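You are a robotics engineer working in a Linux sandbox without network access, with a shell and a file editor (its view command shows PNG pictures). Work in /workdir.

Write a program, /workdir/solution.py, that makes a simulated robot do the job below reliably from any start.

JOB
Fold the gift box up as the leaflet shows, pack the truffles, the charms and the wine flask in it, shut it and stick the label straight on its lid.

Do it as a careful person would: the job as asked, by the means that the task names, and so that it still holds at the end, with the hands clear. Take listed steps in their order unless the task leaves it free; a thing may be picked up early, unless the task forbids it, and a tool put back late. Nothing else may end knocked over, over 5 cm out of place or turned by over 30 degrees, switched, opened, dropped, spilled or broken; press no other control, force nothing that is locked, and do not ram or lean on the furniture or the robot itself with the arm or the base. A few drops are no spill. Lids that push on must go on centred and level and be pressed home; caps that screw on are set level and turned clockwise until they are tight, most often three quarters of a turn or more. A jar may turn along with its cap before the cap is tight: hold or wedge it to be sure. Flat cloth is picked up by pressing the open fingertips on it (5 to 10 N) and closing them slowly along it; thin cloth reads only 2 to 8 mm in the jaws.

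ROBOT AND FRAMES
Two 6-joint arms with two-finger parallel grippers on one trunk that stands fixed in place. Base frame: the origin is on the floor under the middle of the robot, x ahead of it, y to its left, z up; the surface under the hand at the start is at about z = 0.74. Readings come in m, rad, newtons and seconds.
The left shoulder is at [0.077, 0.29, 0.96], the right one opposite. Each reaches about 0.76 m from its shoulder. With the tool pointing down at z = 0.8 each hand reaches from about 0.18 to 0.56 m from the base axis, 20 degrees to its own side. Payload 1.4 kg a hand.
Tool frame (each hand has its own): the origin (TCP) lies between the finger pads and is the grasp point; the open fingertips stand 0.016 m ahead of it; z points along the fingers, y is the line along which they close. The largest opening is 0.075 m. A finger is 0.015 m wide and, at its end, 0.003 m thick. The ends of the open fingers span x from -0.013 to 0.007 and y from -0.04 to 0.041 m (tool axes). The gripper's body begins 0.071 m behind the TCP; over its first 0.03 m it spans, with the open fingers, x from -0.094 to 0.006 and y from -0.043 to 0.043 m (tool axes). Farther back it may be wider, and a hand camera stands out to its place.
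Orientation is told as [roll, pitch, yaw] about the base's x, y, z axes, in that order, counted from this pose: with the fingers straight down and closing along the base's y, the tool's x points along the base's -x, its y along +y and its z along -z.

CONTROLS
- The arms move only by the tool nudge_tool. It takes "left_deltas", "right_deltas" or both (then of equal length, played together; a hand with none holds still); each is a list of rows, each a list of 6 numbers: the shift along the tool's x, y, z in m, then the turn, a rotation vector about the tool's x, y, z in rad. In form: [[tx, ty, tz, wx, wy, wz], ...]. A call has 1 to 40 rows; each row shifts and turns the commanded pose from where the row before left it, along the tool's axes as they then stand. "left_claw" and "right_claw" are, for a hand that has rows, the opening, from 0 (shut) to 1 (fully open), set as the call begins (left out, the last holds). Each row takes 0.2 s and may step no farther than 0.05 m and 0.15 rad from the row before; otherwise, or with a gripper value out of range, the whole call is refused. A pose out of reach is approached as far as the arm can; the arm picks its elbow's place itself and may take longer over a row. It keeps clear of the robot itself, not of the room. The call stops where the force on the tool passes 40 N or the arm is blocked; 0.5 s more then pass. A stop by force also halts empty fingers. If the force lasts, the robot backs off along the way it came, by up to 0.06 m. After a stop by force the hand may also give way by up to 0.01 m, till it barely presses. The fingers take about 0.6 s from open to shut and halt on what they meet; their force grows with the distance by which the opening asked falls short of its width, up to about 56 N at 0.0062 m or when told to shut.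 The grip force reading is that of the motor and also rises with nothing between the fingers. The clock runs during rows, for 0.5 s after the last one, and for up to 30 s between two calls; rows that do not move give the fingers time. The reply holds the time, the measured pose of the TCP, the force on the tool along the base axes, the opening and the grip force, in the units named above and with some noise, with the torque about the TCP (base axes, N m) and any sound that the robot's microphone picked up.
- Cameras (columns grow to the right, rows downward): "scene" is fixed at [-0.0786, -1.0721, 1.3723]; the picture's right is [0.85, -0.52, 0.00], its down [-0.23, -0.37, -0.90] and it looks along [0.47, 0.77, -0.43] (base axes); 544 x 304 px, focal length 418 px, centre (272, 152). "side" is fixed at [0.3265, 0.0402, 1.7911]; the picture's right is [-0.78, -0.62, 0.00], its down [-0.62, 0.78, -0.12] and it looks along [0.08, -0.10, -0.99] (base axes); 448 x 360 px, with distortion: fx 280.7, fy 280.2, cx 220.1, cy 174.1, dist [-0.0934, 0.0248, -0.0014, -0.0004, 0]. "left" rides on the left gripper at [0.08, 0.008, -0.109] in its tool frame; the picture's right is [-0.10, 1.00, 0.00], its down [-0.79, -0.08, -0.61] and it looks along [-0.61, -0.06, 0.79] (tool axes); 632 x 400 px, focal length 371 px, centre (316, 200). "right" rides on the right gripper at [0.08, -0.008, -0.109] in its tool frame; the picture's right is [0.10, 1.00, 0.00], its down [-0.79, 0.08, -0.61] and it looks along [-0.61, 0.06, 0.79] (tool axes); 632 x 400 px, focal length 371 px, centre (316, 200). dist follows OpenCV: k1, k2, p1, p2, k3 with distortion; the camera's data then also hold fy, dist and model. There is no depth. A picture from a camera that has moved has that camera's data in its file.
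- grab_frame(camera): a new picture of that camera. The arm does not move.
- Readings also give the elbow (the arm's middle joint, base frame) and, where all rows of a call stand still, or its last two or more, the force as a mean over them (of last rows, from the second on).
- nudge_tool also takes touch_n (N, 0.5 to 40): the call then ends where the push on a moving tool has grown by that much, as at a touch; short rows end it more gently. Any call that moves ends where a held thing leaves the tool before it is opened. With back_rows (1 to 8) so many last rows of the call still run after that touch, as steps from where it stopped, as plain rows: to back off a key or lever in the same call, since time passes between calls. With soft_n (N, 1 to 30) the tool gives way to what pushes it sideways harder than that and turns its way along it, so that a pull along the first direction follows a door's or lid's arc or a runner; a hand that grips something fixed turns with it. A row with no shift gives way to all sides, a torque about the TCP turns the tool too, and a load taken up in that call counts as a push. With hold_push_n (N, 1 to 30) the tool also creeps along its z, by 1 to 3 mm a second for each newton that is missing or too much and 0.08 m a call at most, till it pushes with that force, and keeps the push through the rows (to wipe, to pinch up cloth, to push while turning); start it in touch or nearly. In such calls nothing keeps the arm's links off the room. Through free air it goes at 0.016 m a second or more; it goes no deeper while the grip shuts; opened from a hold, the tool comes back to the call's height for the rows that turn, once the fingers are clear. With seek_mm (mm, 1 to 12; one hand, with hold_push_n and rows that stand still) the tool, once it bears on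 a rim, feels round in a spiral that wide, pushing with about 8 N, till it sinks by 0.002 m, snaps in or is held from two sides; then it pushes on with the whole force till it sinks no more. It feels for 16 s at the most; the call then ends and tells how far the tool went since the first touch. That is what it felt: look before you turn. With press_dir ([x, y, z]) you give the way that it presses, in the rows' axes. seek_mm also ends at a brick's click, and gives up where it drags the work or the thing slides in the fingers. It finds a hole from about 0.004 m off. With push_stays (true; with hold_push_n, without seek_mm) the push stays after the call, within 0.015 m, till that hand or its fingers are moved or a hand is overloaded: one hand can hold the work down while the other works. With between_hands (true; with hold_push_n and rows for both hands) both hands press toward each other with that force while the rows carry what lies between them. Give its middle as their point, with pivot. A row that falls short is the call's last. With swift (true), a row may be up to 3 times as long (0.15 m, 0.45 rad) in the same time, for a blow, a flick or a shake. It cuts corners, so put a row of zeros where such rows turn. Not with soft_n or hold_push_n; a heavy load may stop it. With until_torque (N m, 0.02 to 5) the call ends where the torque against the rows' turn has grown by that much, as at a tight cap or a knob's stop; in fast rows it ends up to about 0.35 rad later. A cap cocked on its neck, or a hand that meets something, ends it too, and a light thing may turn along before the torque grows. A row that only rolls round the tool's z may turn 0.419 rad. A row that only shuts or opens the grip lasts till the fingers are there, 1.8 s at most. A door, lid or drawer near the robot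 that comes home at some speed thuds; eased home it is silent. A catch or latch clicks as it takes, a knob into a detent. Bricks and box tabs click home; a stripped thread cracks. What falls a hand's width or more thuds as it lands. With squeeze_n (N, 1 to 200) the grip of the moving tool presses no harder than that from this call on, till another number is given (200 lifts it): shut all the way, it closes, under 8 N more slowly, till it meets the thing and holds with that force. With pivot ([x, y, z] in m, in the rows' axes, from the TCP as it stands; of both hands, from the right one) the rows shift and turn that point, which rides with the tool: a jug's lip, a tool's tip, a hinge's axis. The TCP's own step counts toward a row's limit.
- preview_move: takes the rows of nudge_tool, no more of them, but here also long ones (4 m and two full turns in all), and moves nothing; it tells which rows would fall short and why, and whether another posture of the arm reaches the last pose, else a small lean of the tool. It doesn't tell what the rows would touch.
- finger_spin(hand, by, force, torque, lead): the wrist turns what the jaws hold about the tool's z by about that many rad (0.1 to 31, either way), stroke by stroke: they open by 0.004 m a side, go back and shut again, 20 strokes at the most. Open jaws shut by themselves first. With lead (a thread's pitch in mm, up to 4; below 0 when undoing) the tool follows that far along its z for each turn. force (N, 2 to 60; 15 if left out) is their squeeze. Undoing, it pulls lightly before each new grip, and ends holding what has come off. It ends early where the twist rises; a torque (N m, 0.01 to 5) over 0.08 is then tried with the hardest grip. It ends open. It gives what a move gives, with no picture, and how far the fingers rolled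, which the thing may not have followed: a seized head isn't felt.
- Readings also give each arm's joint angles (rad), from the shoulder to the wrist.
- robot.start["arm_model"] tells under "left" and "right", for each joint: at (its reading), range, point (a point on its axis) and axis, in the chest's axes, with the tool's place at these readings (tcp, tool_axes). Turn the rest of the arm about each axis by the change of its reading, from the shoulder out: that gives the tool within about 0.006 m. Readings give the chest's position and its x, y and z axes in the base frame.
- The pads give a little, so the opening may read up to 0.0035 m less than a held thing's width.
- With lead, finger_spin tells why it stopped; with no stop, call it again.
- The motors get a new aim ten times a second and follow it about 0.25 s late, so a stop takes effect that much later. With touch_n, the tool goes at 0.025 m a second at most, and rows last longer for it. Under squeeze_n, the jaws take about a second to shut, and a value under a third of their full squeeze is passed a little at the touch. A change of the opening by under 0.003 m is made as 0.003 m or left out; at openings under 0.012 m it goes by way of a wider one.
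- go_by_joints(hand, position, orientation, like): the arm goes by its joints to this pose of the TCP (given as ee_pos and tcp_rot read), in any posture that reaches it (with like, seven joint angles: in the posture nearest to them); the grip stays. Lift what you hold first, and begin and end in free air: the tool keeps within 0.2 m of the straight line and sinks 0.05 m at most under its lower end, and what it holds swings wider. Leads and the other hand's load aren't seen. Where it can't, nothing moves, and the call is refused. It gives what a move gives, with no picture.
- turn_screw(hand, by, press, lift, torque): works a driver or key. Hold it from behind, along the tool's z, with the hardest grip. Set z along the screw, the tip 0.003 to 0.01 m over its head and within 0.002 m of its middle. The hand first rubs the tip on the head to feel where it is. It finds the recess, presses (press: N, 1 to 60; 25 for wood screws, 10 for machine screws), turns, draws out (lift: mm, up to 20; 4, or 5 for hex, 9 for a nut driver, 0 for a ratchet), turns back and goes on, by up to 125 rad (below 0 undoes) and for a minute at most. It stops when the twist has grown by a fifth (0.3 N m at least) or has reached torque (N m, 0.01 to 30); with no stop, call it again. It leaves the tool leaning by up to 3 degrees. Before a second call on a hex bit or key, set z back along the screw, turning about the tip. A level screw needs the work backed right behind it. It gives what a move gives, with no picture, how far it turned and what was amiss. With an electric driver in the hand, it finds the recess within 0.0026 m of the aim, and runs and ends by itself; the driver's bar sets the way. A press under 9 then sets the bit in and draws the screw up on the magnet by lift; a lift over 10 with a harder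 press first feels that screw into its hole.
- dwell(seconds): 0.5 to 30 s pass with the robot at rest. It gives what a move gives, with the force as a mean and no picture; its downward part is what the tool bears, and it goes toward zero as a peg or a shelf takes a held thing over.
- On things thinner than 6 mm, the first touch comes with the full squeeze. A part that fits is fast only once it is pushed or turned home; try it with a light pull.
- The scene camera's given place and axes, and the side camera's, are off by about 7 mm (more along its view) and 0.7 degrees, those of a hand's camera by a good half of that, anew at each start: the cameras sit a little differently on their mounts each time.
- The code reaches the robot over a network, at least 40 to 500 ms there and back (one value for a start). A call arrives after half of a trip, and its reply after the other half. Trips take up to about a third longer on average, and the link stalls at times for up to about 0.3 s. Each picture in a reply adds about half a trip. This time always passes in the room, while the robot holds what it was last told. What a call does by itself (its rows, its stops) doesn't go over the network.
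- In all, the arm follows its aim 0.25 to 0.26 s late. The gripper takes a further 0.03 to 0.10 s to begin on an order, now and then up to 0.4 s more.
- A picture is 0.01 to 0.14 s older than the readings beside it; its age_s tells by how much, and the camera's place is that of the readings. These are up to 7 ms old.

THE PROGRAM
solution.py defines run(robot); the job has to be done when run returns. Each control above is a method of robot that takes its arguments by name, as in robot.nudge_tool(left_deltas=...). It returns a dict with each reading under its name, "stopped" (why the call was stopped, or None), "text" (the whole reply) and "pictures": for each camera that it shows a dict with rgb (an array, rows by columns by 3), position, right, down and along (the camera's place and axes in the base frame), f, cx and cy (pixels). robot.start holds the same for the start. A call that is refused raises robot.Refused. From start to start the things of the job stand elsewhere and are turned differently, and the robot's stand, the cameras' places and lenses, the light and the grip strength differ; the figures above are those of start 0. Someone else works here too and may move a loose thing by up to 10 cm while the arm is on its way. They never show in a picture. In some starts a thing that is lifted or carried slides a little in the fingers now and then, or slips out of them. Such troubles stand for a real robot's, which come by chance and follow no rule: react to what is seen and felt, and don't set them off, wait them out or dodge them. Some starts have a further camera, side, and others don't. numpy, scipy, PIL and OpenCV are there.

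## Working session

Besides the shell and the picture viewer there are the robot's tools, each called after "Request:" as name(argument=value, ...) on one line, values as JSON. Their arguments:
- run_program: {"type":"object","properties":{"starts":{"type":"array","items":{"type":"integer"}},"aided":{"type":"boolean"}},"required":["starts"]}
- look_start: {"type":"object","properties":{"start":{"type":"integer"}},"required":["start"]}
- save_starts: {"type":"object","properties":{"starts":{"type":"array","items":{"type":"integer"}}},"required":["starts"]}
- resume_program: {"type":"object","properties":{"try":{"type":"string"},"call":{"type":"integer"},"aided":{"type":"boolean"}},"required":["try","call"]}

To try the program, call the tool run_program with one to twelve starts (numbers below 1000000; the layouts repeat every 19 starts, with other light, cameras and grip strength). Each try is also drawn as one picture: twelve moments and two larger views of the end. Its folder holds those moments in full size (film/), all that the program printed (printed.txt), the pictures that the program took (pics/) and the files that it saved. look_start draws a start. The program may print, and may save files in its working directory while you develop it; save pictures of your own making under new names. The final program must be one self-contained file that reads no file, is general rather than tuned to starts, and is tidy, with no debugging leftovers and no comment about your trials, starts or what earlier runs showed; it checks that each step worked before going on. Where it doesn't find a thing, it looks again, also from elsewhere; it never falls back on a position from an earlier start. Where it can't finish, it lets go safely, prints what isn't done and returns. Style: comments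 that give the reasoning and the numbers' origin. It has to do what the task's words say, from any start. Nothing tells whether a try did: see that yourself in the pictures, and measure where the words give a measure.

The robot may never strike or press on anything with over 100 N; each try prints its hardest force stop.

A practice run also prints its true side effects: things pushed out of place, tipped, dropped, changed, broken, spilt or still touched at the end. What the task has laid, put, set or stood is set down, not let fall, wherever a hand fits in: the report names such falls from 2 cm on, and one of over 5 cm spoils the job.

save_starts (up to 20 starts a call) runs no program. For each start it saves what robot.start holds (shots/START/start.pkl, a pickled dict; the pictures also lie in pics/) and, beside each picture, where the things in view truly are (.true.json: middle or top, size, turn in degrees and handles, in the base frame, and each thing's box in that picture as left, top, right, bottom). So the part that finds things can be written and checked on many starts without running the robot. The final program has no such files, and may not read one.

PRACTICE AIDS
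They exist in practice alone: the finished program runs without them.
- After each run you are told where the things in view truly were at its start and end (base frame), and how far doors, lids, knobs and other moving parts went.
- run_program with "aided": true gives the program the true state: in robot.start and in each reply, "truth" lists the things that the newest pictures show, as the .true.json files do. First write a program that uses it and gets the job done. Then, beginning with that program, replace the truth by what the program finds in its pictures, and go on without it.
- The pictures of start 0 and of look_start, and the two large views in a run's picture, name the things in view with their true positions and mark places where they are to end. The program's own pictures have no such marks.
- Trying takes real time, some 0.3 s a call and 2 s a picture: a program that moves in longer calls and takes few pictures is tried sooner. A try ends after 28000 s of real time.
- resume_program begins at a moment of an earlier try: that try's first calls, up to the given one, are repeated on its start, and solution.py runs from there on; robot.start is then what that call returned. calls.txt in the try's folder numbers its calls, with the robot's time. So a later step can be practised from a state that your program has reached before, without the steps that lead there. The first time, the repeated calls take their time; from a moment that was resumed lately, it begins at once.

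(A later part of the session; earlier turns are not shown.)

View /workdir/v/a.png

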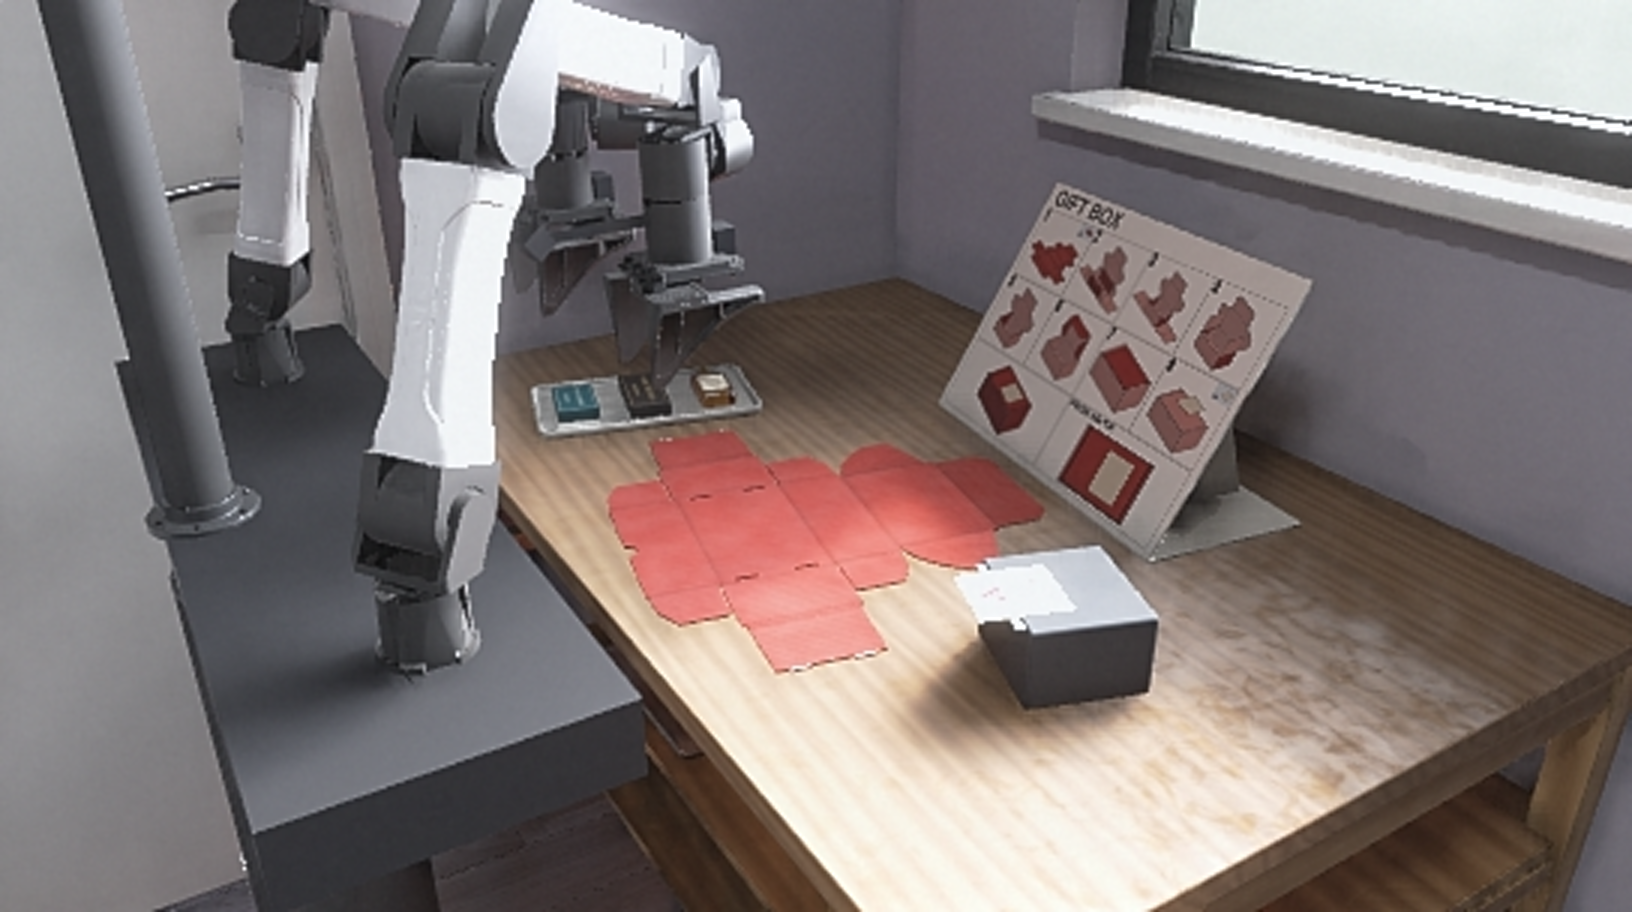

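View /workdir/v/b.png

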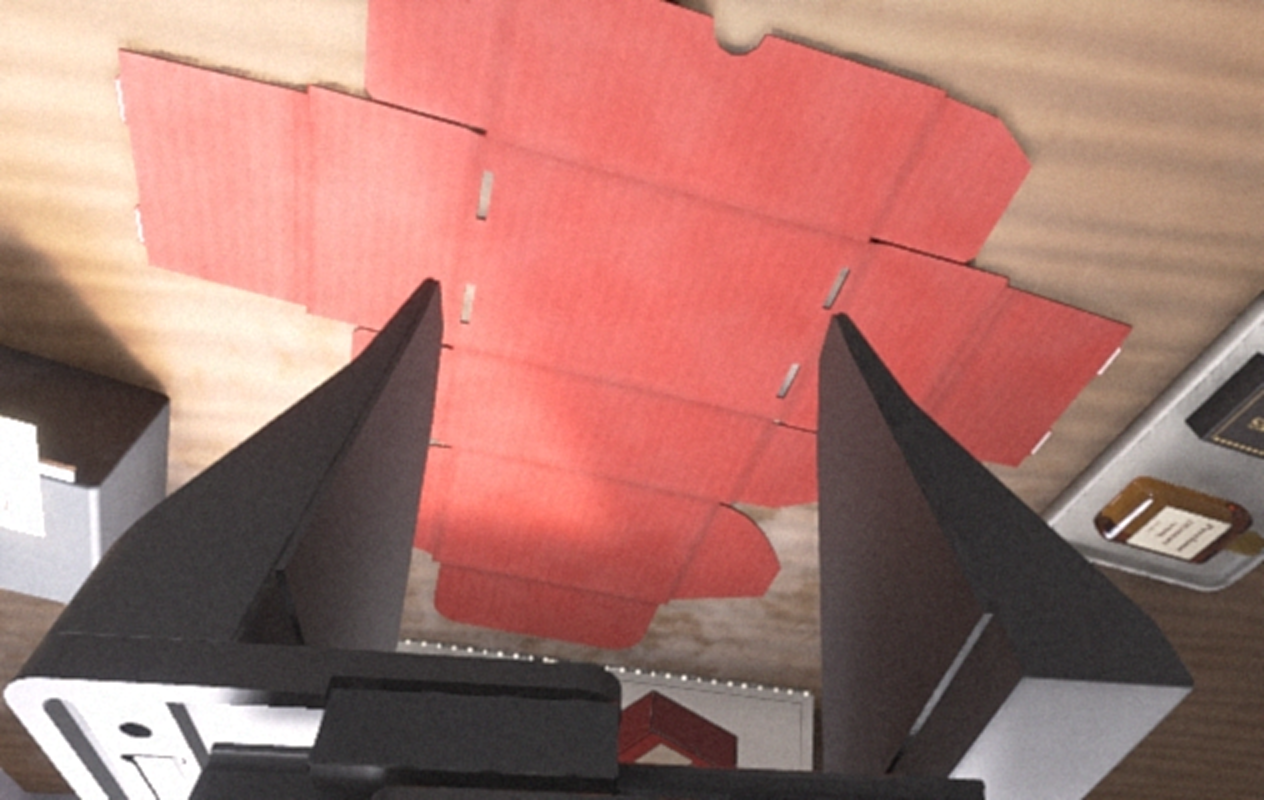

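View /workdir/v/c.png

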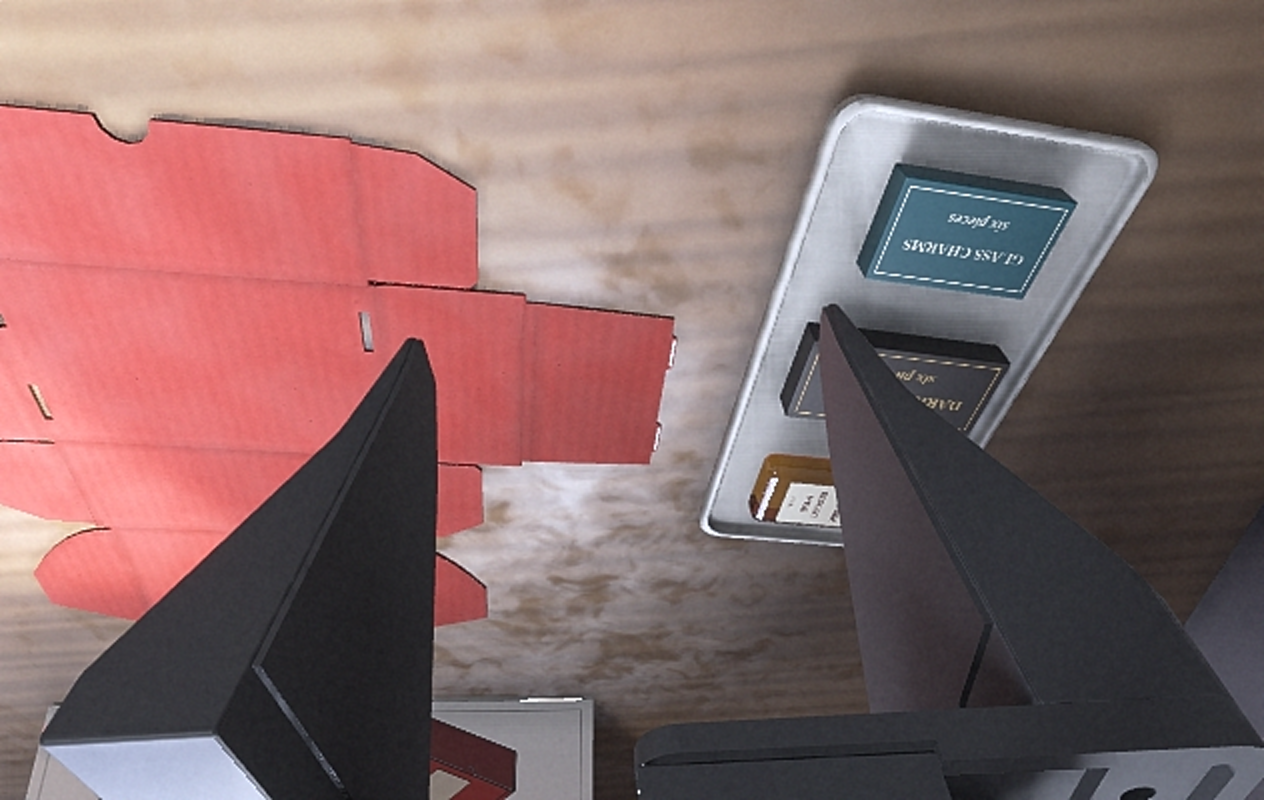

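View /workdir/v/d.png

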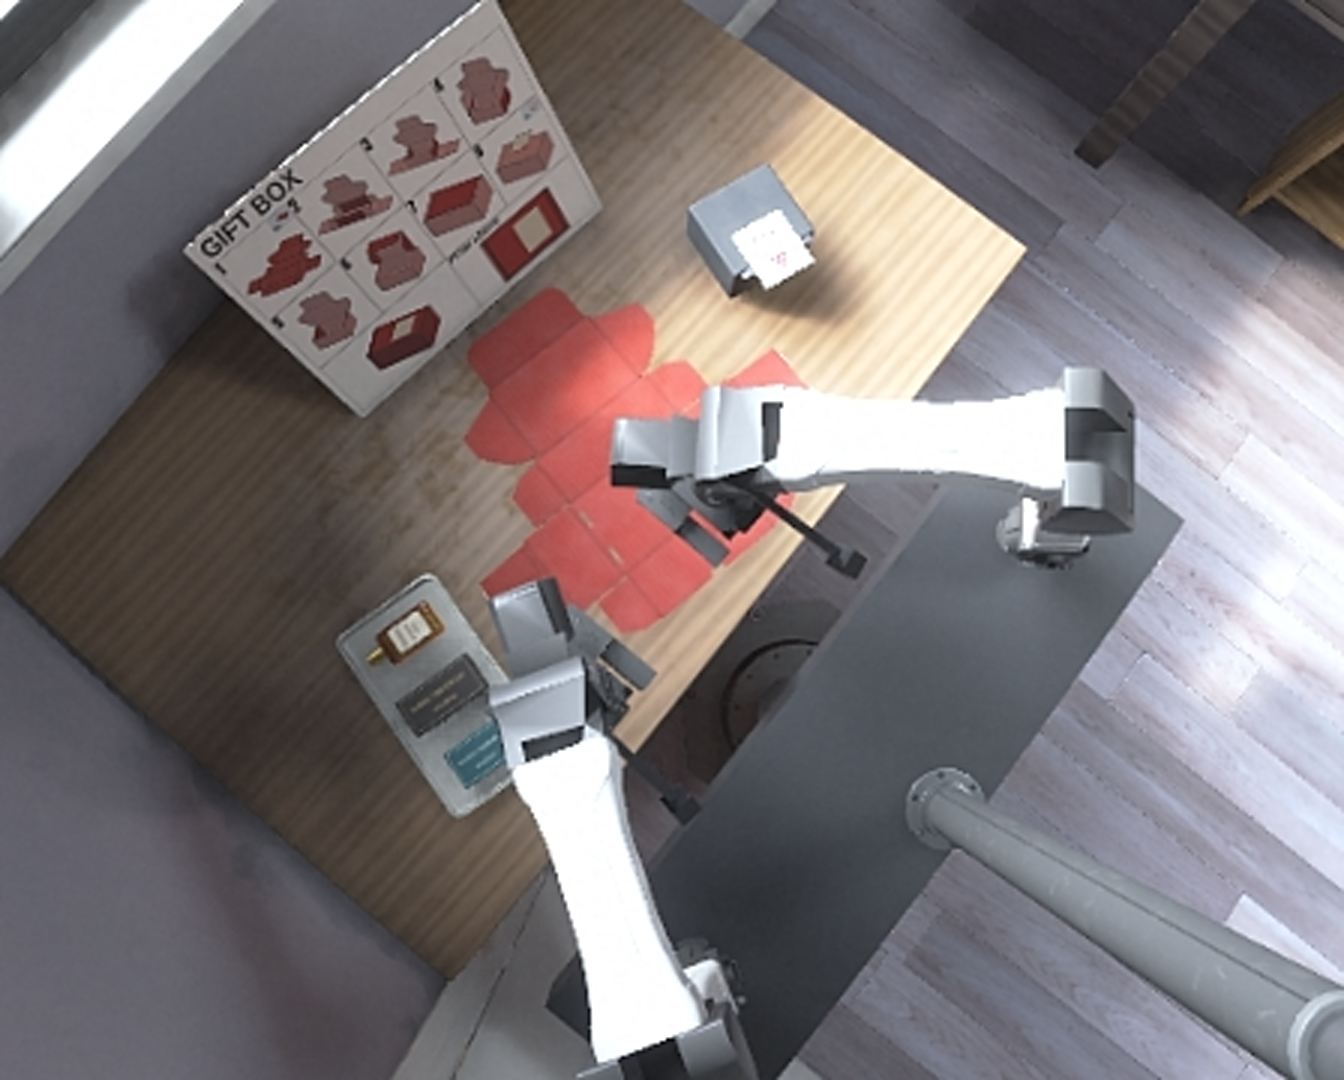

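```bash
cd /workdir; cat > tools/mont.py <<'E'
import sys,cv2,numpy as np
# mont.py out cols scale files...
a=sys.argv; cols=int(a[2]); s=float(a[3]); fs=a[4:]
ims=[]
for f in fs:
    im=cv2.imread(f)
    if im is None: continue
    im=cv2.resize(im,None,fx=s,fy=s,interpolation=cv2.INTER_AREA if s<1 else cv2.INTER_CUBIC)
    t='/'.join(f.split('/')[-3:]).replace('pics/','').replace('.png','')
    cv2.putText(im,t,(3,13),0,0.45,(0,0,0),3);cv2.putText(im,t,(3,13),0,0.45,(0,255,255),1)
    ims.append(im)
H=max(i.shape[0] for i in ims);W=max(i.shape[1] for i in ims)
rows=(len(ims)+cols-1)//cols
o=np.zeros((rows*H,cols*W,3),np.uint8)
for k,i in enumerate(ims):
    o[k//cols*H:k//cols*H+i.shape[0],k%cols*W:k%cols*W+i.shape[1]]=i
cv2.imwrite(a[1],o)
E
python3 tools/mont.py v/a.png 3 1 $(for i in 1 2 3 4 5 6 7 8 9; do echo shots/$i/pics/000_scene.png; done); python3 tools/mont.py v/b.png 3 1 $(for i in 10 11 12 13 14 15 16 17 18; do echo shots/$i/pics/000_scene.png; done)
python3 - <<'E'
import json,pickle
for s in range(19):
    T={}
    for c in ['scene','left','right','side']:
        try:
            for t in json.load(open(f'shots/{s}/pics/000_{c}.true.json'))['things']: T[t['name']]=t
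        except Exception as e: pass
    d=pickle.load(open(f'shots/{s}/start.pkl','rb'))
    print(s,[k for k in d if k in('scene','side','left','right')], d['left_ee_pos'],d['right_ee_pos'],d['chest position'])
    for n,t in T.items():
        if 'moves' not in t: print('    ',n,t.get('centre',t.get('top')),t['size'],t['yaw'])
E
```

```text
0 [] [0.3052, 0.138, 0.9567] [0.3198, -0.0989, 0.9566] [-0.0, -0.0001, 0.96]
     gift box [0.431, -0.088, 0.741] [0.186, 0.113, 0.003] -102.0
     truffles [0.476, 0.268, 0.753] [0.105, 0.05, 0.017] -105.0
     gift box inside [0.435, -0.089, 0.743] [0.142, 0.086] -102.0
     charms [0.394, 0.29, 0.753] [0.08, 0.05, 0.016] -105.0
     wine flask [0.558, 0.246, 0.755] [0.046, 0.1, 0.02] -15.0
     label [0.502, -0.408, 0.815] [0.07, 0.08, 0.0] -110.0
1 [] [0.3313, 0.2165, 0.9564] [0.3147, -0.1113, 0.9849] [0.0001, 0.0, 0.9601]
     gift box [0.324, -0.036, 0.741] [0.186, 0.113, 0.003] -121.0
     truffles [0.369, 0.286, 0.753] [0.105, 0.05, 0.017] -81.0
     gift box inside [0.328, -0.038, 0.743] [0.142, 0.086] -121.0
     charms [0.285, 0.274, 0.753] [0.08, 0.05, 0.016] -81.0
     wine flask [0.453, 0.299, 0.755] [0.046, 0.1, 0.02] 9.0
     label [0.338, -0.446, 0.815] [0.07, 0.08, 0.0] -64.0
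     gift tray [0.369, 0.286, 0.746] [0.15, 0.27, 0.012] -81.0
2 [] [0.3102, 0.2454, 0.9982] [0.3012, -0.394, 0.9546] [-0.0, 0.0001, 0.9602]
     gift box [0.384, 0.037, 0.741] [0.186, 0.113, 0.003] -110.0
     truffles [0.471, 0.39, 0.753] [0.105, 0.05, 0.017] -82.0
     gift box inside [0.387, 0.036, 0.743] [0.142, 0.086] -110.0
     charms [0.387, 0.378, 0.753] [0.08, 0.05, 0.016] -82.0
     wine flask [0.555, 0.403, 0.755] [0.046, 0.1, 0.02] 8.0
     label [0.399, -0.316, 0.815] [0.07, 0.08, 0.0] -74.0
     label feeder [0.441, -0.304, 0.777] [0.12, 0.118, 0.075] -74.0
     gift tray [0.471, 0.39, 0.746] [0.15, 0.27, 0.012] -82.0
3 [] [0.2904, 0.1646, 0.9955] [0.2668, -0.0595, 0.9569] [0.0002, -0.0, 0.96]
     gift box [0.29, -0.083, 0.741] [0.186, 0.113, 0.003] -113.0
     truffles [0.336, 0.305, 0.753] [0.105, 0.05, 0.017] 82.0
     gift box inside [0.293, -0.084, 0.743] [0.142, 0.086] -113.0
     charms [0.42, 0.292, 0.753] [0.08, 0.05, 0.016] 82.0
     wine flask [0.252, 0.317, 0.755] [0.046, 0.1, 0.02] 172.0
     label [0.331, -0.458, 0.815] [0.07, 0.08, 0.0] -71.0
4 [] [0.3164, 0.1066, 0.9565] [0.2953, -0.155, 1.0266] [0.0002, -0.0, 0.9598]
     gift box [0.351, -0.128, 0.741] [0.186, 0.113, 0.003] -65.0
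     truffles [0.426, 0.174, 0.753] [0.105, 0.05, 0.017] -98.0
     gift box inside [0.355, -0.126, 0.743] [0.142, 0.086] -65.0
     charms [0.342, 0.186, 0.753] [0.08, 0.05, 0.016] -98.0
     wine flask [0.51, 0.162, 0.755] [0.046, 0.1, 0.02] -8.0
     label [0.375, -0.527, 0.815] [0.07, 0.08, 0.0] -105.0
     gift tray [0.426, 0.174, 0.746] [0.15, 0.27, 0.012] -98.0
5 [] [0.3106, 0.122, 0.9568] [0.3544, -0.1739, 0.9568] [0.0001, 0.0, 0.9602]
     gift box [0.393, -0.076, 0.741] [0.186, 0.113, 0.003] -113.0
     truffles [0.376, 0.262, 0.753] [0.105, 0.05, 0.017] 86.0
     gift box inside [0.397, -0.078, 0.743] [0.142, 0.086] -113.0
     charms [0.461, 0.255, 0.753] [0.08, 0.05, 0.016] 86.0
     wine flask [0.292, 0.268, 0.755] [0.046, 0.1, 0.02] 176.0
     label [0.369, -0.493, 0.815] [0.07, 0.08, 0.0] -62.0
     gift tray [0.376, 0.262, 0.746] [0.15, 0.27, 0.012] 86.0
6 [] [0.3176, 0.2335, 0.9567] [0.2636, -0.0745, 1.0038] [-0.0, -0.0002, 0.96]
     gift box [0.442, -0.018, 0.741] [0.186, 0.113, 0.003] -120.0
     truffles [0.465, 0.302, 0.753] [0.105, 0.05, 0.017] -85.0
     gift box inside [0.446, -0.02, 0.743] [0.142, 0.086] -120.0
     charms [0.381, 0.294, 0.753] [0.08, 0.05, 0.016] -85.0
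     wine flask [0.55, 0.309, 0.755] [0.046, 0.1, 0.02] 5.0
     label [0.477, -0.393, 0.815] [0.07, 0.08, 0.0] -118.0
     gift tray [0.465, 0.302, 0.746] [0.15, 0.27, 0.012] -85.0
7 [] [0.3287, 0.2181, 0.9963] [0.2676, -0.0576, 1.0081] [-0.0, 0.0001, 0.9599]
     gift box [0.383, 0.024, 0.741] [0.186, 0.113, 0.003] -70.0
     truffles [0.388, 0.352, 0.753] [0.105, 0.05, 0.017] 74.0
     gift box inside [0.387, 0.026, 0.743] [0.142, 0.086] -70.0
     charms [0.47, 0.328, 0.753] [0.08, 0.05, 0.016] 74.0
     wine flask [0.307, 0.376, 0.755] [0.046, 0.1, 0.02] 164.0
     label [0.395, -0.358, 0.815] [0.07, 0.08, 0.0] -105.0
     gift tray [0.388, 0.352, 0.746] [0.15, 0.27, 0.012] 74.0
8 [] [0.3549, 0.2318, 0.9565] [0.2655, -0.0625, 1.0077] [-0.0001, -0.0001, 0.96]
     gift box [0.369, -0.037, 0.741] [0.186, 0.113, 0.003] -59.0
     truffles [0.466, 0.289, 0.753] [0.105, 0.05, 0.017] -86.0
     gift box inside [0.373, -0.035, 0.743] [0.142, 0.086] -59.0
     charms [0.381, 0.283, 0.753] [0.08, 0.05, 0.016] -86.0
     wine flask [0.551, 0.294, 0.755] [0.046, 0.1, 0.02] 4.0
     label [0.464, -0.389, 0.815] [0.07, 0.08, 0.0] -124.0
     gift tray [0.466, 0.289, 0.746] [0.15, 0.27, 0.012] -86.0
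9 [] [0.3546, 0.1756, 0.9567] [0.2568, -0.4627, 1.02] [0.0001, -0.0, 0.9598]
     gift box [0.432, -0.109, 0.741] [0.186, 0.113, 0.003] -71.0
     truffles [0.419, 0.245, 0.753] [0.105, 0.05, 0.017] -94.0
     gift box inside [0.436, -0.108, 0.743] [0.142, 0.086] -71.0
     charms [0.335, 0.251, 0.753] [0.08, 0.05, 0.016] -94.0
     wine flask [0.504, 0.239, 0.755] [0.046, 0.1, 0.02] -4.0
     label [0.365, -0.444, 0.815] [0.07, 0.08, 0.0] -109.0
     gift tray [0.419, 0.245, 0.746] [0.15, 0.27, 0.012] -94.0
     label feeder [0.406, -0.458, 0.777] [0.12, 0.118, 0.075] -109.0
10 [] [0.3461, 0.1909, 0.9566] [0.3256, -0.0808, 0.9567] [0.0001, 0.0001, 0.96]
     gift box [0.268, -0.057, 0.741] [0.186, 0.113, 0.003] -101.0
     truffles [0.369, 0.296, 0.753] [0.105, 0.05, 0.017] -98.0
     gift box inside [0.272, -0.057, 0.743] [0.142, 0.086] -101.0
     charms [0.285, 0.308, 0.753] [0.08, 0.05, 0.016] -98.0
     wine flask [0.453, 0.283, 0.755] [0.046, 0.1, 0.02] -8.0
     label [0.305, -0.456, 0.815] [0.07, 0.08, 0.0] -85.0
     gift tray [0.369, 0.296, 0.746] [0.15, 0.27, 0.012] -98.0
11 [] [0.3175, 0.2366, 1.0282] [0.2897, -0.4144, 0.9542] [0.0001, -0.0, 0.96]
     gift box [0.414, -0.035, 0.741] [0.186, 0.113, 0.003] -122.0
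     truffles [0.423, 0.36, 0.753] [0.105, 0.05, 0.017] -98.0
     gift box inside [0.418, -0.037, 0.743] [0.142, 0.086] -122.0
     charms [0.339, 0.372, 0.753] [0.08, 0.05, 0.016] -98.0
     wine flask [0.507, 0.347, 0.755] [0.046, 0.1, 0.02] -8.0
     label [0.447, -0.317, 0.815] [0.07, 0.08, 0.0] -121.0
     label feeder [0.484, -0.339, 0.777] [0.12, 0.118, 0.075] -121.0
     gift tray [0.423, 0.36, 0.746] [0.15, 0.27, 0.012] -98.0
12 [] [0.2558, 0.4688, 0.9573] [0.3149, -0.1115, 0.9569] [0.0, -0.0001, 0.9601]
     gift box [0.28, -0.095, 0.741] [0.186, 0.113, 0.003] -105.0
     truffles [0.367, 0.269, 0.753] [0.105, 0.05, 0.017] -90.0
     gift box inside [0.284, -0.096, 0.743] [0.142, 0.086] -105.0
     charms [0.282, 0.27, 0.753] [0.08, 0.05, 0.016] -90.0
     wine flask [0.452, 0.269, 0.755] [0.046, 0.1, 0.02] 0.0
     label [0.372, -0.445, 0.815] [0.07, 0.08, 0.0] -73.0
13 [] [0.302, 0.1432, 1.0105] [0.3152, -0.1116, 0.9567] [-0.0001, -0.0002, 0.96]
     gift box [0.362, -0.05, 0.741] [0.186, 0.113, 0.003] -108.0
     truffles [0.423, 0.322, 0.753] [0.105, 0.05, 0.017] -73.0
     gift box inside [0.366, -0.051, 0.743] [0.142, 0.086] -108.0
     charms [0.342, 0.297, 0.753] [0.08, 0.05, 0.016] -73.0
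     wine flask [0.505, 0.347, 0.755] [0.046, 0.1, 0.02] 17.0
     label [0.386, -0.453, 0.815] [0.07, 0.08, 0.0] -71.0
14 [] [0.3276, 0.2715, 0.982] [0.3027, -0.3919, 0.9549] [0.0001, 0.0001, 0.9599]
     gift box [0.362, 0.0, 0.741] [0.186, 0.113, 0.003] -74.0
     truffles [0.394, 0.405, 0.753] [0.105, 0.05, 0.017] -72.0
     gift box inside [0.366, 0.001, 0.743] [0.142, 0.086] -74.0
     charms [0.313, 0.379, 0.753] [0.08, 0.05, 0.016] -72.0
     wine flask [0.475, 0.43, 0.755] [0.046, 0.1, 0.02] 18.0
     label [0.341, -0.348, 0.815] [0.07, 0.08, 0.0] -60.0
     label feeder [0.378, -0.327, 0.777] [0.12, 0.118, 0.075] -60.0
     gift tray [0.394, 0.405, 0.746] [0.15, 0.27, 0.012] -72.0
15 [] [0.3175, 0.1012, 0.957] [0.3103, -0.1228, 0.9816] [-0.0002, -0.0001, 0.9601]
     gift box [0.344, -0.159, 0.741] [0.186, 0.113, 0.003] -119.0
     truffles [0.374, 0.256, 0.753] [0.105, 0.05, 0.017] -101.0
     gift box inside [0.348, -0.161, 0.743] [0.142, 0.086] -119.0
     charms [0.291, 0.273, 0.753] [0.08, 0.05, 0.016] -101.0
     wine flask [0.458, 0.239, 0.755] [0.046, 0.1, 0.02] -11.0
     label [0.351, -0.45, 0.815] [0.07, 0.08, 0.0] -103.0
     gift tray [0.374, 0.256, 0.746] [0.15, 0.27, 0.012] -101.0
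16 [] [0.3398, 0.3816, 0.9569] [0.2732, -0.0194, 0.9565] [-0.0, 0.0001, 0.9599]
     gift box [0.325, 0.032, 0.741] [0.186, 0.113, 0.003] -86.0
     truffles [0.368, 0.409, 0.753] [0.105, 0.05, 0.017] -76.0
     gift box inside [0.329, 0.032, 0.743] [0.142, 0.086] -86.0
     charms [0.285, 0.388, 0.753] [0.08, 0.05, 0.016] -76.0
     wine flask [0.45, 0.429, 0.755] [0.046, 0.1, 0.02] 14.0
     label [0.327, -0.348, 0.815] [0.07, 0.08, 0.0] -75.0
     gift tray [0.368, 0.409, 0.746] [0.15, 0.27, 0.012] -76.0
17 [] [0.2641, 0.0684, 0.9977] [0.3055, -0.1347, 0.9565] [-0.0, 0.0, 0.9599]
     gift box [0.463, -0.119, 0.741] [0.186, 0.113, 0.003] -99.0
     truffles [0.468, 0.218, 0.753] [0.105, 0.05, 0.017] -67.0
     gift box inside [0.467, -0.12, 0.743] [0.142, 0.086] -99.0
     charms [0.39, 0.184, 0.753] [0.08, 0.05, 0.016] -67.0
     wine flask [0.547, 0.251, 0.755] [0.046, 0.1, 0.02] 23.0
     label [0.402, -0.514, 0.815] [0.07, 0.08, 0.0] -127.0
18 [] [0.226, 0.4962, 1.0246] [0.2616, -0.0769, 0.9977] [-0.0002, -0.0001, 0.9599]
     gift box [0.342, -0.058, 0.741] [0.186, 0.113, 0.003] -115.0
     truffles [0.371, 0.358, 0.753] [0.105, 0.05, 0.017] -83.0
     gift box inside [0.346, -0.06, 0.743] [0.142, 0.086] -115.0
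     charms [0.287, 0.347, 0.753] [0.08, 0.05, 0.016] -83.0
     wine flask [0.455, 0.369, 0.755] [0.046, 0.1, 0.02] 7.0
     label [0.316, -0.41, 0.815] [0.07, 0.08, 0.0] -82.0
```

View /workdir/v/a.png

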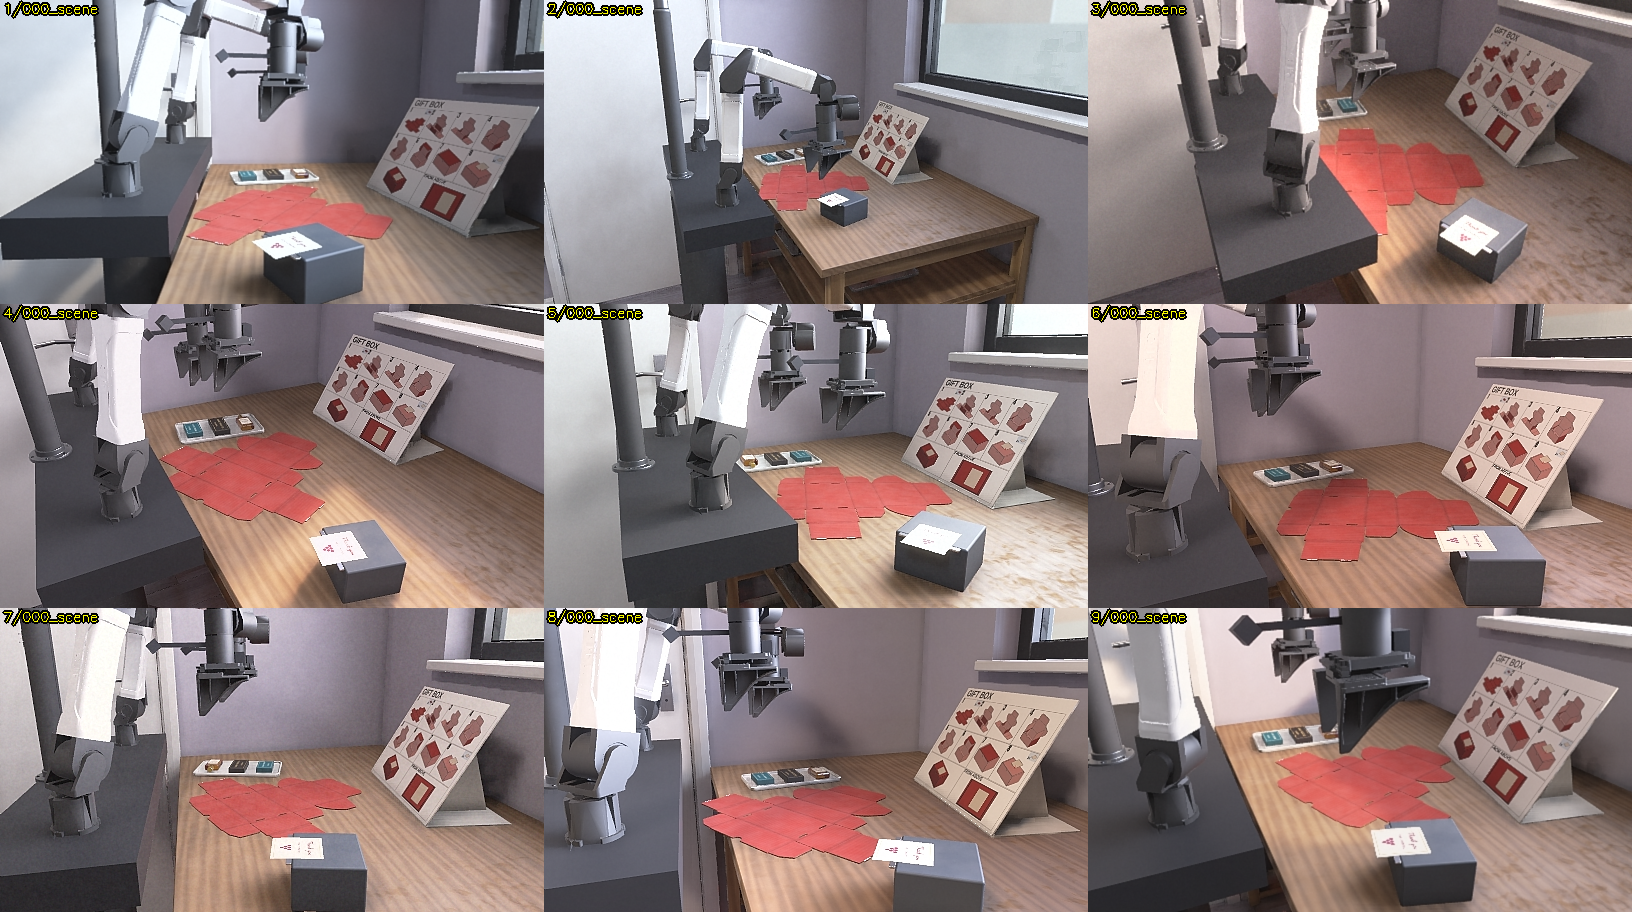

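View /workdir/v/b.png

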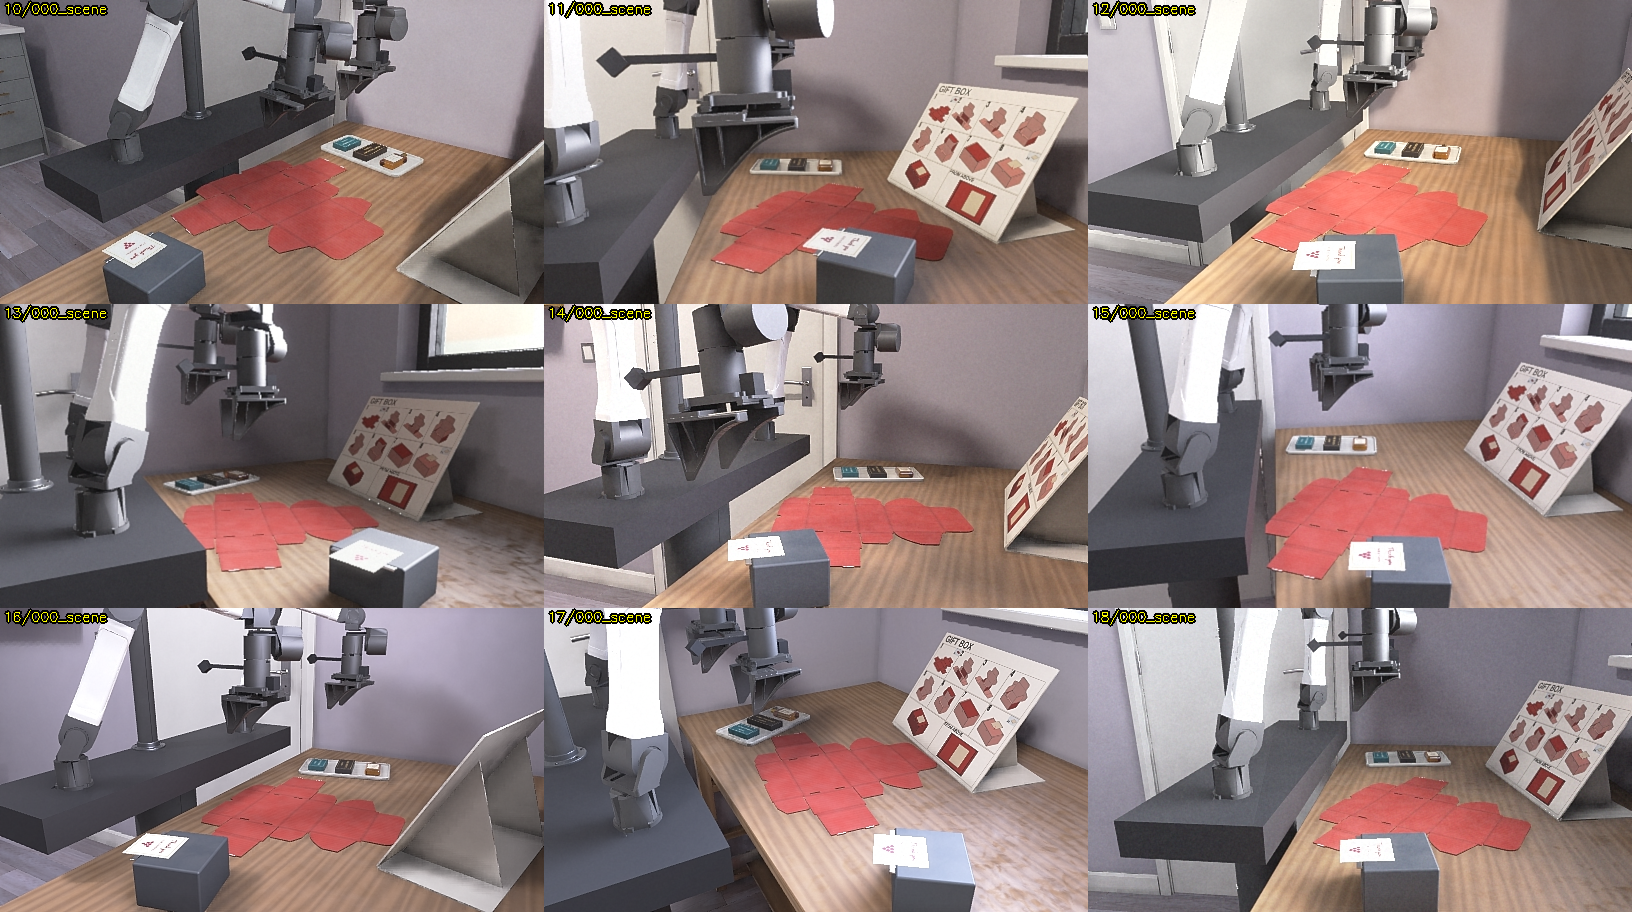

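```bash
cd /workdir; cat > solution.py <<'E'
import numpy as np, os, pickle, sys
from scipy.spatial.transform import Rotation as Rot
R0=np.diag([-1.,1,-1])
def rot(rpy): return Rot.from_euler('xyz',rpy).as_matrix()@R0
def run(robot):
    print(os.getcwd(), os.listdir('.'), os.path.exists('/workdir/tools'))
    print([a for a in dir(robot)])
    s=robot.start
    cmd={h:(np.array(s[h+'_ee_pos']),rot(s[h+'_tcp_rot'])) for h in('left','right')}
    def move(h,p,R,**k):
        p0,Ra=cmd[h]; rv=Rot.from_matrix(Ra.T@R).as_rotvec()
        n=int(max(np.linalg.norm(p-p0)/0.03,np.linalg.norm(rv)/0.12))+1
        rows=[];Rc=Ra
        for i in range(n):
            rows.append(list(Rc.T@(p-p0)/n)+list(rv/n)); Rc=Rc@Rot.from_rotvec(rv/n).as_matrix()
        r=robot.nudge_tool(**{h+'_deltas':[[float(x) for x in w] for w in rows]},**k)
        cmd[h]=(p,R)
        print(h,'cmd',p,'got',r[h+'_ee_pos'],r[h+'_tcp_rot'],r['stopped'],list(r['pictures']),r['time_s'])
        return r
    r=move('left',np.array([.3,.35,1.0]),rot([0,0,0]))
    print(r['text'])
    print(r.get('truth'))
    for p,rpy in [([.5,-.15,1.0],[0,-.6,0]),([.6,-.15,.98],[0,-.7,0]),([.66,-.2,1.02],[0,-.8,0]),([.66,-.08,1.02],[0,-.8,0]),([.66,-.2,.93],[0,-.8,0]),([.66,-.08,.93],[0,-.8,0])]:
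        r=move('right',np.array(p),rot(rpy))
        r=robot.grab_frame(camera='right')
    print(r['text'])
    for i in range(4):
        r=robot.nudge_tool(right_deltas=[[0]*6]); print(r['right_ee_pos'],r['right_tcp_rot'],r['right_force'])
    r=robot.preview_move(right_deltas=[[0,0,.3,0,0,0],[0,0,0,0,0,2]]); print(r)
E
```

```text
(no output)
```

Request:
run_program(starts=[0], aided=true)

```text
start 0: the program ran to its end; ended at 19 s after 18 calls; force stops 0; side effects: none; picture: runs/002_start0/film.png
truly, at the start (base frame, m): gift box middle [0.431, -0.088, 0.741], turned -102.0 degrees; truffles middle [0.476, 0.268, 0.753], turned -105.0 degrees; gift box inside top [0.435, -0.089, 0.743], turned -102.0 degrees; charms middle [0.394, 0.29, 0.753], turned -105.0 degrees; wine flask middle [0.558, 0.246, 0.755], turned -15.0 degrees; label middle [0.502, -0.408, 0.815], turned -110.0 degrees; gift box front wall middle [0.341, -0.069, 0.741], turned to 0.0 degrees (shut 90.0, open 0.0); gift box right front ear middle [0.319, -0.182, 0.741], turned to -0.0 degrees (shut 90.0, open 0.0); gift box left front ear middle [0.366, 0.043, 0.741], turned to -0.0 degrees (shut 90.0, open 0.0); gift box right outer wall middle [0.404, -0.214, 0.741], turned to -0.0 degrees (shut 90.0, open 0.0); gift box left inner wall middle [0.474, 0.114, 0.741], turned to 0.0 degrees (shut 90.0, open 0.0); gift box right wall top middle [0.396, -0.252, 0.741], turned to 0.0 degrees (shut 90.0, open 0.0); gift box left wall top middle [0.466, 0.076, 0.741], turned to 0.0 degrees (shut 90.0, open 0.0); gift box left outer wall middle [0.458, 0.038, 0.741], turned to -0.0 degrees (shut 90.0, open 0.0); gift box back wall middle [0.521, -0.107, 0.741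], turned to -0.0 degrees (shut 90.0, open 0.0); gift box right inner wall middle [0.388, -0.29, 0.741], turned to 0.0 degrees (shut 90.0, open 0.0)
truly, at the end (base frame, m): gift box middle [0.431, -0.088, 0.741], turned -102.0 degrees; truffles middle [0.476, 0.268, 0.753], turned -105.0 degrees; gift box inside top [0.435, -0.089, 0.743], turned -102.0 degrees; charms middle [0.394, 0.29, 0.753], turned -105.0 degrees; wine flask middle [0.558, 0.246, 0.755], turned -15.0 degrees; label middle [0.502, -0.408, 0.815], turned -110.0 degrees; gift box tuck flap middle [0.694, -0.144, 0.741], turned to -0.0 degrees (shut 90.0, open 0.0); gift box lid middle [0.61, -0.126, 0.741], turned to -0.0 degrees (shut 90.0, open 0.0); gift box right lid wing middle [0.587, -0.232, 0.741], turned to 0.0 degrees (shut 90.0, open 0.0); gift box leaflet middle [0.85, -0.151, 0.873], turned -98.0 degrees; gift box back wall middle [0.521, -0.107, 0.741], turned to -0.0 degrees (shut 90.0, open 0.0); gift box right back ear middle [0.496, -0.219, 0.741], turned to 0.0 degrees (shut 90.0, open 0.0); gift box left lid wing middle [0.632, -0.02, 0.741], turned to 0.0 degrees (shut 90.0, open 0.0); gift box left back ear middle [0.544, 0.006, 0.741], turned to 0.0 degrees (shut 90.0, open 0.0); label feeder middle [0.542, -0.423, 0.777], turned -110.0 degrees; door lever middle [0.089, 0.572, 1.021], turned to -0.0 degrees (shut 0.0, open 40.0)
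truly, parts that move: gift box front wall turns from 90 (shut) to 0 (open) degrees: 0 at the start, 0 to 0 on the way, 0 at the end; gift box right front ear turns from 90 (shut) to 0 (open) degrees: -0 at the start, -0 to -0 on the way, -0 at the end; gift box left front ear turns from 90 (shut) to 0 (open) degrees: -0 at the start, -0 to -0 on the way, -0 at the end; gift box right outer wall turns from 90 (shut) to 0 (open) degrees: -0 at the start, -0 to -0 on the way, -0 at the end; gift box left inner wall turns from 90 (shut) to 0 (open) degrees: 0 at the start, 0 to 0 on the way, 0 at the end; gift box right wall top turns from 90 (shut) to 0 (open) degrees: 0 at the start, 0 to 0 on the way, 0 at the end; gift box left wall top turns from 90 (shut) to 0 (open) degrees: 0 at the start, 0 to 0 on the way, 0 at the end; gift box left outer wall turns from 90 (shut) to 0 (open) degrees: -0 at the start, -0 to -0 on the way, -0 at the end
me': 'gift box inside', 'top': [0.435, -0.089, 0.743], 'size': [0.142, 0.086], 'yaw': -102.0}, {'name': 'charms', 'centre': [0.394, 0.29, 0.753], 'size': [0.08, 0.05, 0.016], 'yaw': -105.0, 'tilt': 0, 'foot_top_z': [0.745, 0.761]}, {'name': 'wine flask', 'centre': [0.558, 0.246, 0.755], 'size': [0.046, 0.1, 0.02], 'yaw': -15.0, 'tilt': 0, 'foot_top_z': [0.745, 0.765]}, {'name': 'label', 'centre': [0.502, -0.408, 0.815], 'size': [0.07, 0.08, 0.0], 'yaw': -110.0, 'tilt': 0, 'foot_top_z': [0.814, 0.816]}, {'name': 'gift box tuck flap', 'centre': [0.694, -0.144, 0.741], 'handles': [[0.718, -0.149, 0.741]], 'moves': 'turns', 'axis': [-0.21, -0.98, 0.0], 'pivot': [0.663, -0.137, 0.741], 'now': -0.0, 'shut_open': [90.0, 0.0]}, {'name': 'gift box lid', 'centre': [0.61, -0.126, 0.741], 'moves': 'turns', 'axis': [-0.21, -0.98, 0.0], 'pivot':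 [0.556, -0.114, 0.741], 'now': -0.0, 'shut_open': [90.0, 0.0]}, {'name': 'gift box right lid wing', 'centre': [0.587, -0.232, 0.741], 'handles': [[0.591, -0.261, 0.741]], 'moves': 'turns', 'axis': [-0.98, 0.21, 0.0], 'pivot': [0.591, -0.206, 0.741], 'now': 0.0, 'shut_open': [90.0, 0.0]}, {'name': 'gift box leaflet', 'centre': [0.85, -0.151, 0.873], 'size': [0.42, 0.193, 0.265], 'yaw': -98.0, 'tilt': 0, 'foot_top_z': [0.74, 1.005]}, {'name': 'gift box back wall', 'centre': [0.521, -0.107, 0.741], 'moves': 'turns', 'axis': [-0.21, -0.98, 0.0], 'pivot': [0.486, -0.1, 0.741], 'now': -0.0, 'shut_open': [90.0, 0.0]}, {'name': 'gift box right back ear', 'centre': [0.496, -0.219, 0.741], 'handles': [[0.488, -0.237, 0.741]], 'moves': 'turns', 'axis': [-0.98, 0.21, 0.0], 'pivot': [0.503, -0.195, 0.741], 'now': 0.0, 'shut_open': [90.0, 0.0]}, {'name': 'gift box left lid wing', 'centre': [0.632, -0.02, 0.741], 'handles': [[0.648, 0.005, 0.741]], 'moves': 'turns', 'axis': [0.98, -0.21, 0.0], 'pivot': [0.625, -0.045, 0.741], 'now': 0.0, 'shut_open': [90.0, 0.0]}, {'name': 'gift box left back ear', 'centre': [0.544, 0.006, 0.741], 'handles': [[0.544, 0.026, 0.741]], 'moves': 'turns', 'axis': [0.98, -0.21, 0.0], 'pivot': [0.54, -0.019, 0.741], 'now': 0.0, 'shut_open': [90.0, 0.0]}, {'name': 'label feeder', 'centre': [0.542, -0.423, 0.777], 'size': [0.12, 0.118, 0.075], 'yaw': -110.0, 'tilt': 0, 'foot_top_z': [0.74, 0.815]}, {'name': 'door lever', 'centre': [0.089, 0.572, 1.021], 'handles': [[0.058, 0.494, 1.022]], 'moves': 'turns', 'axis': [0.0, -1.0, 0.0], 'pivot': [0.128, 0.552, 1.02], 'now': -0.0, 'shut_open': [0.0, 40.0]}], 'pictures': {}}
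```

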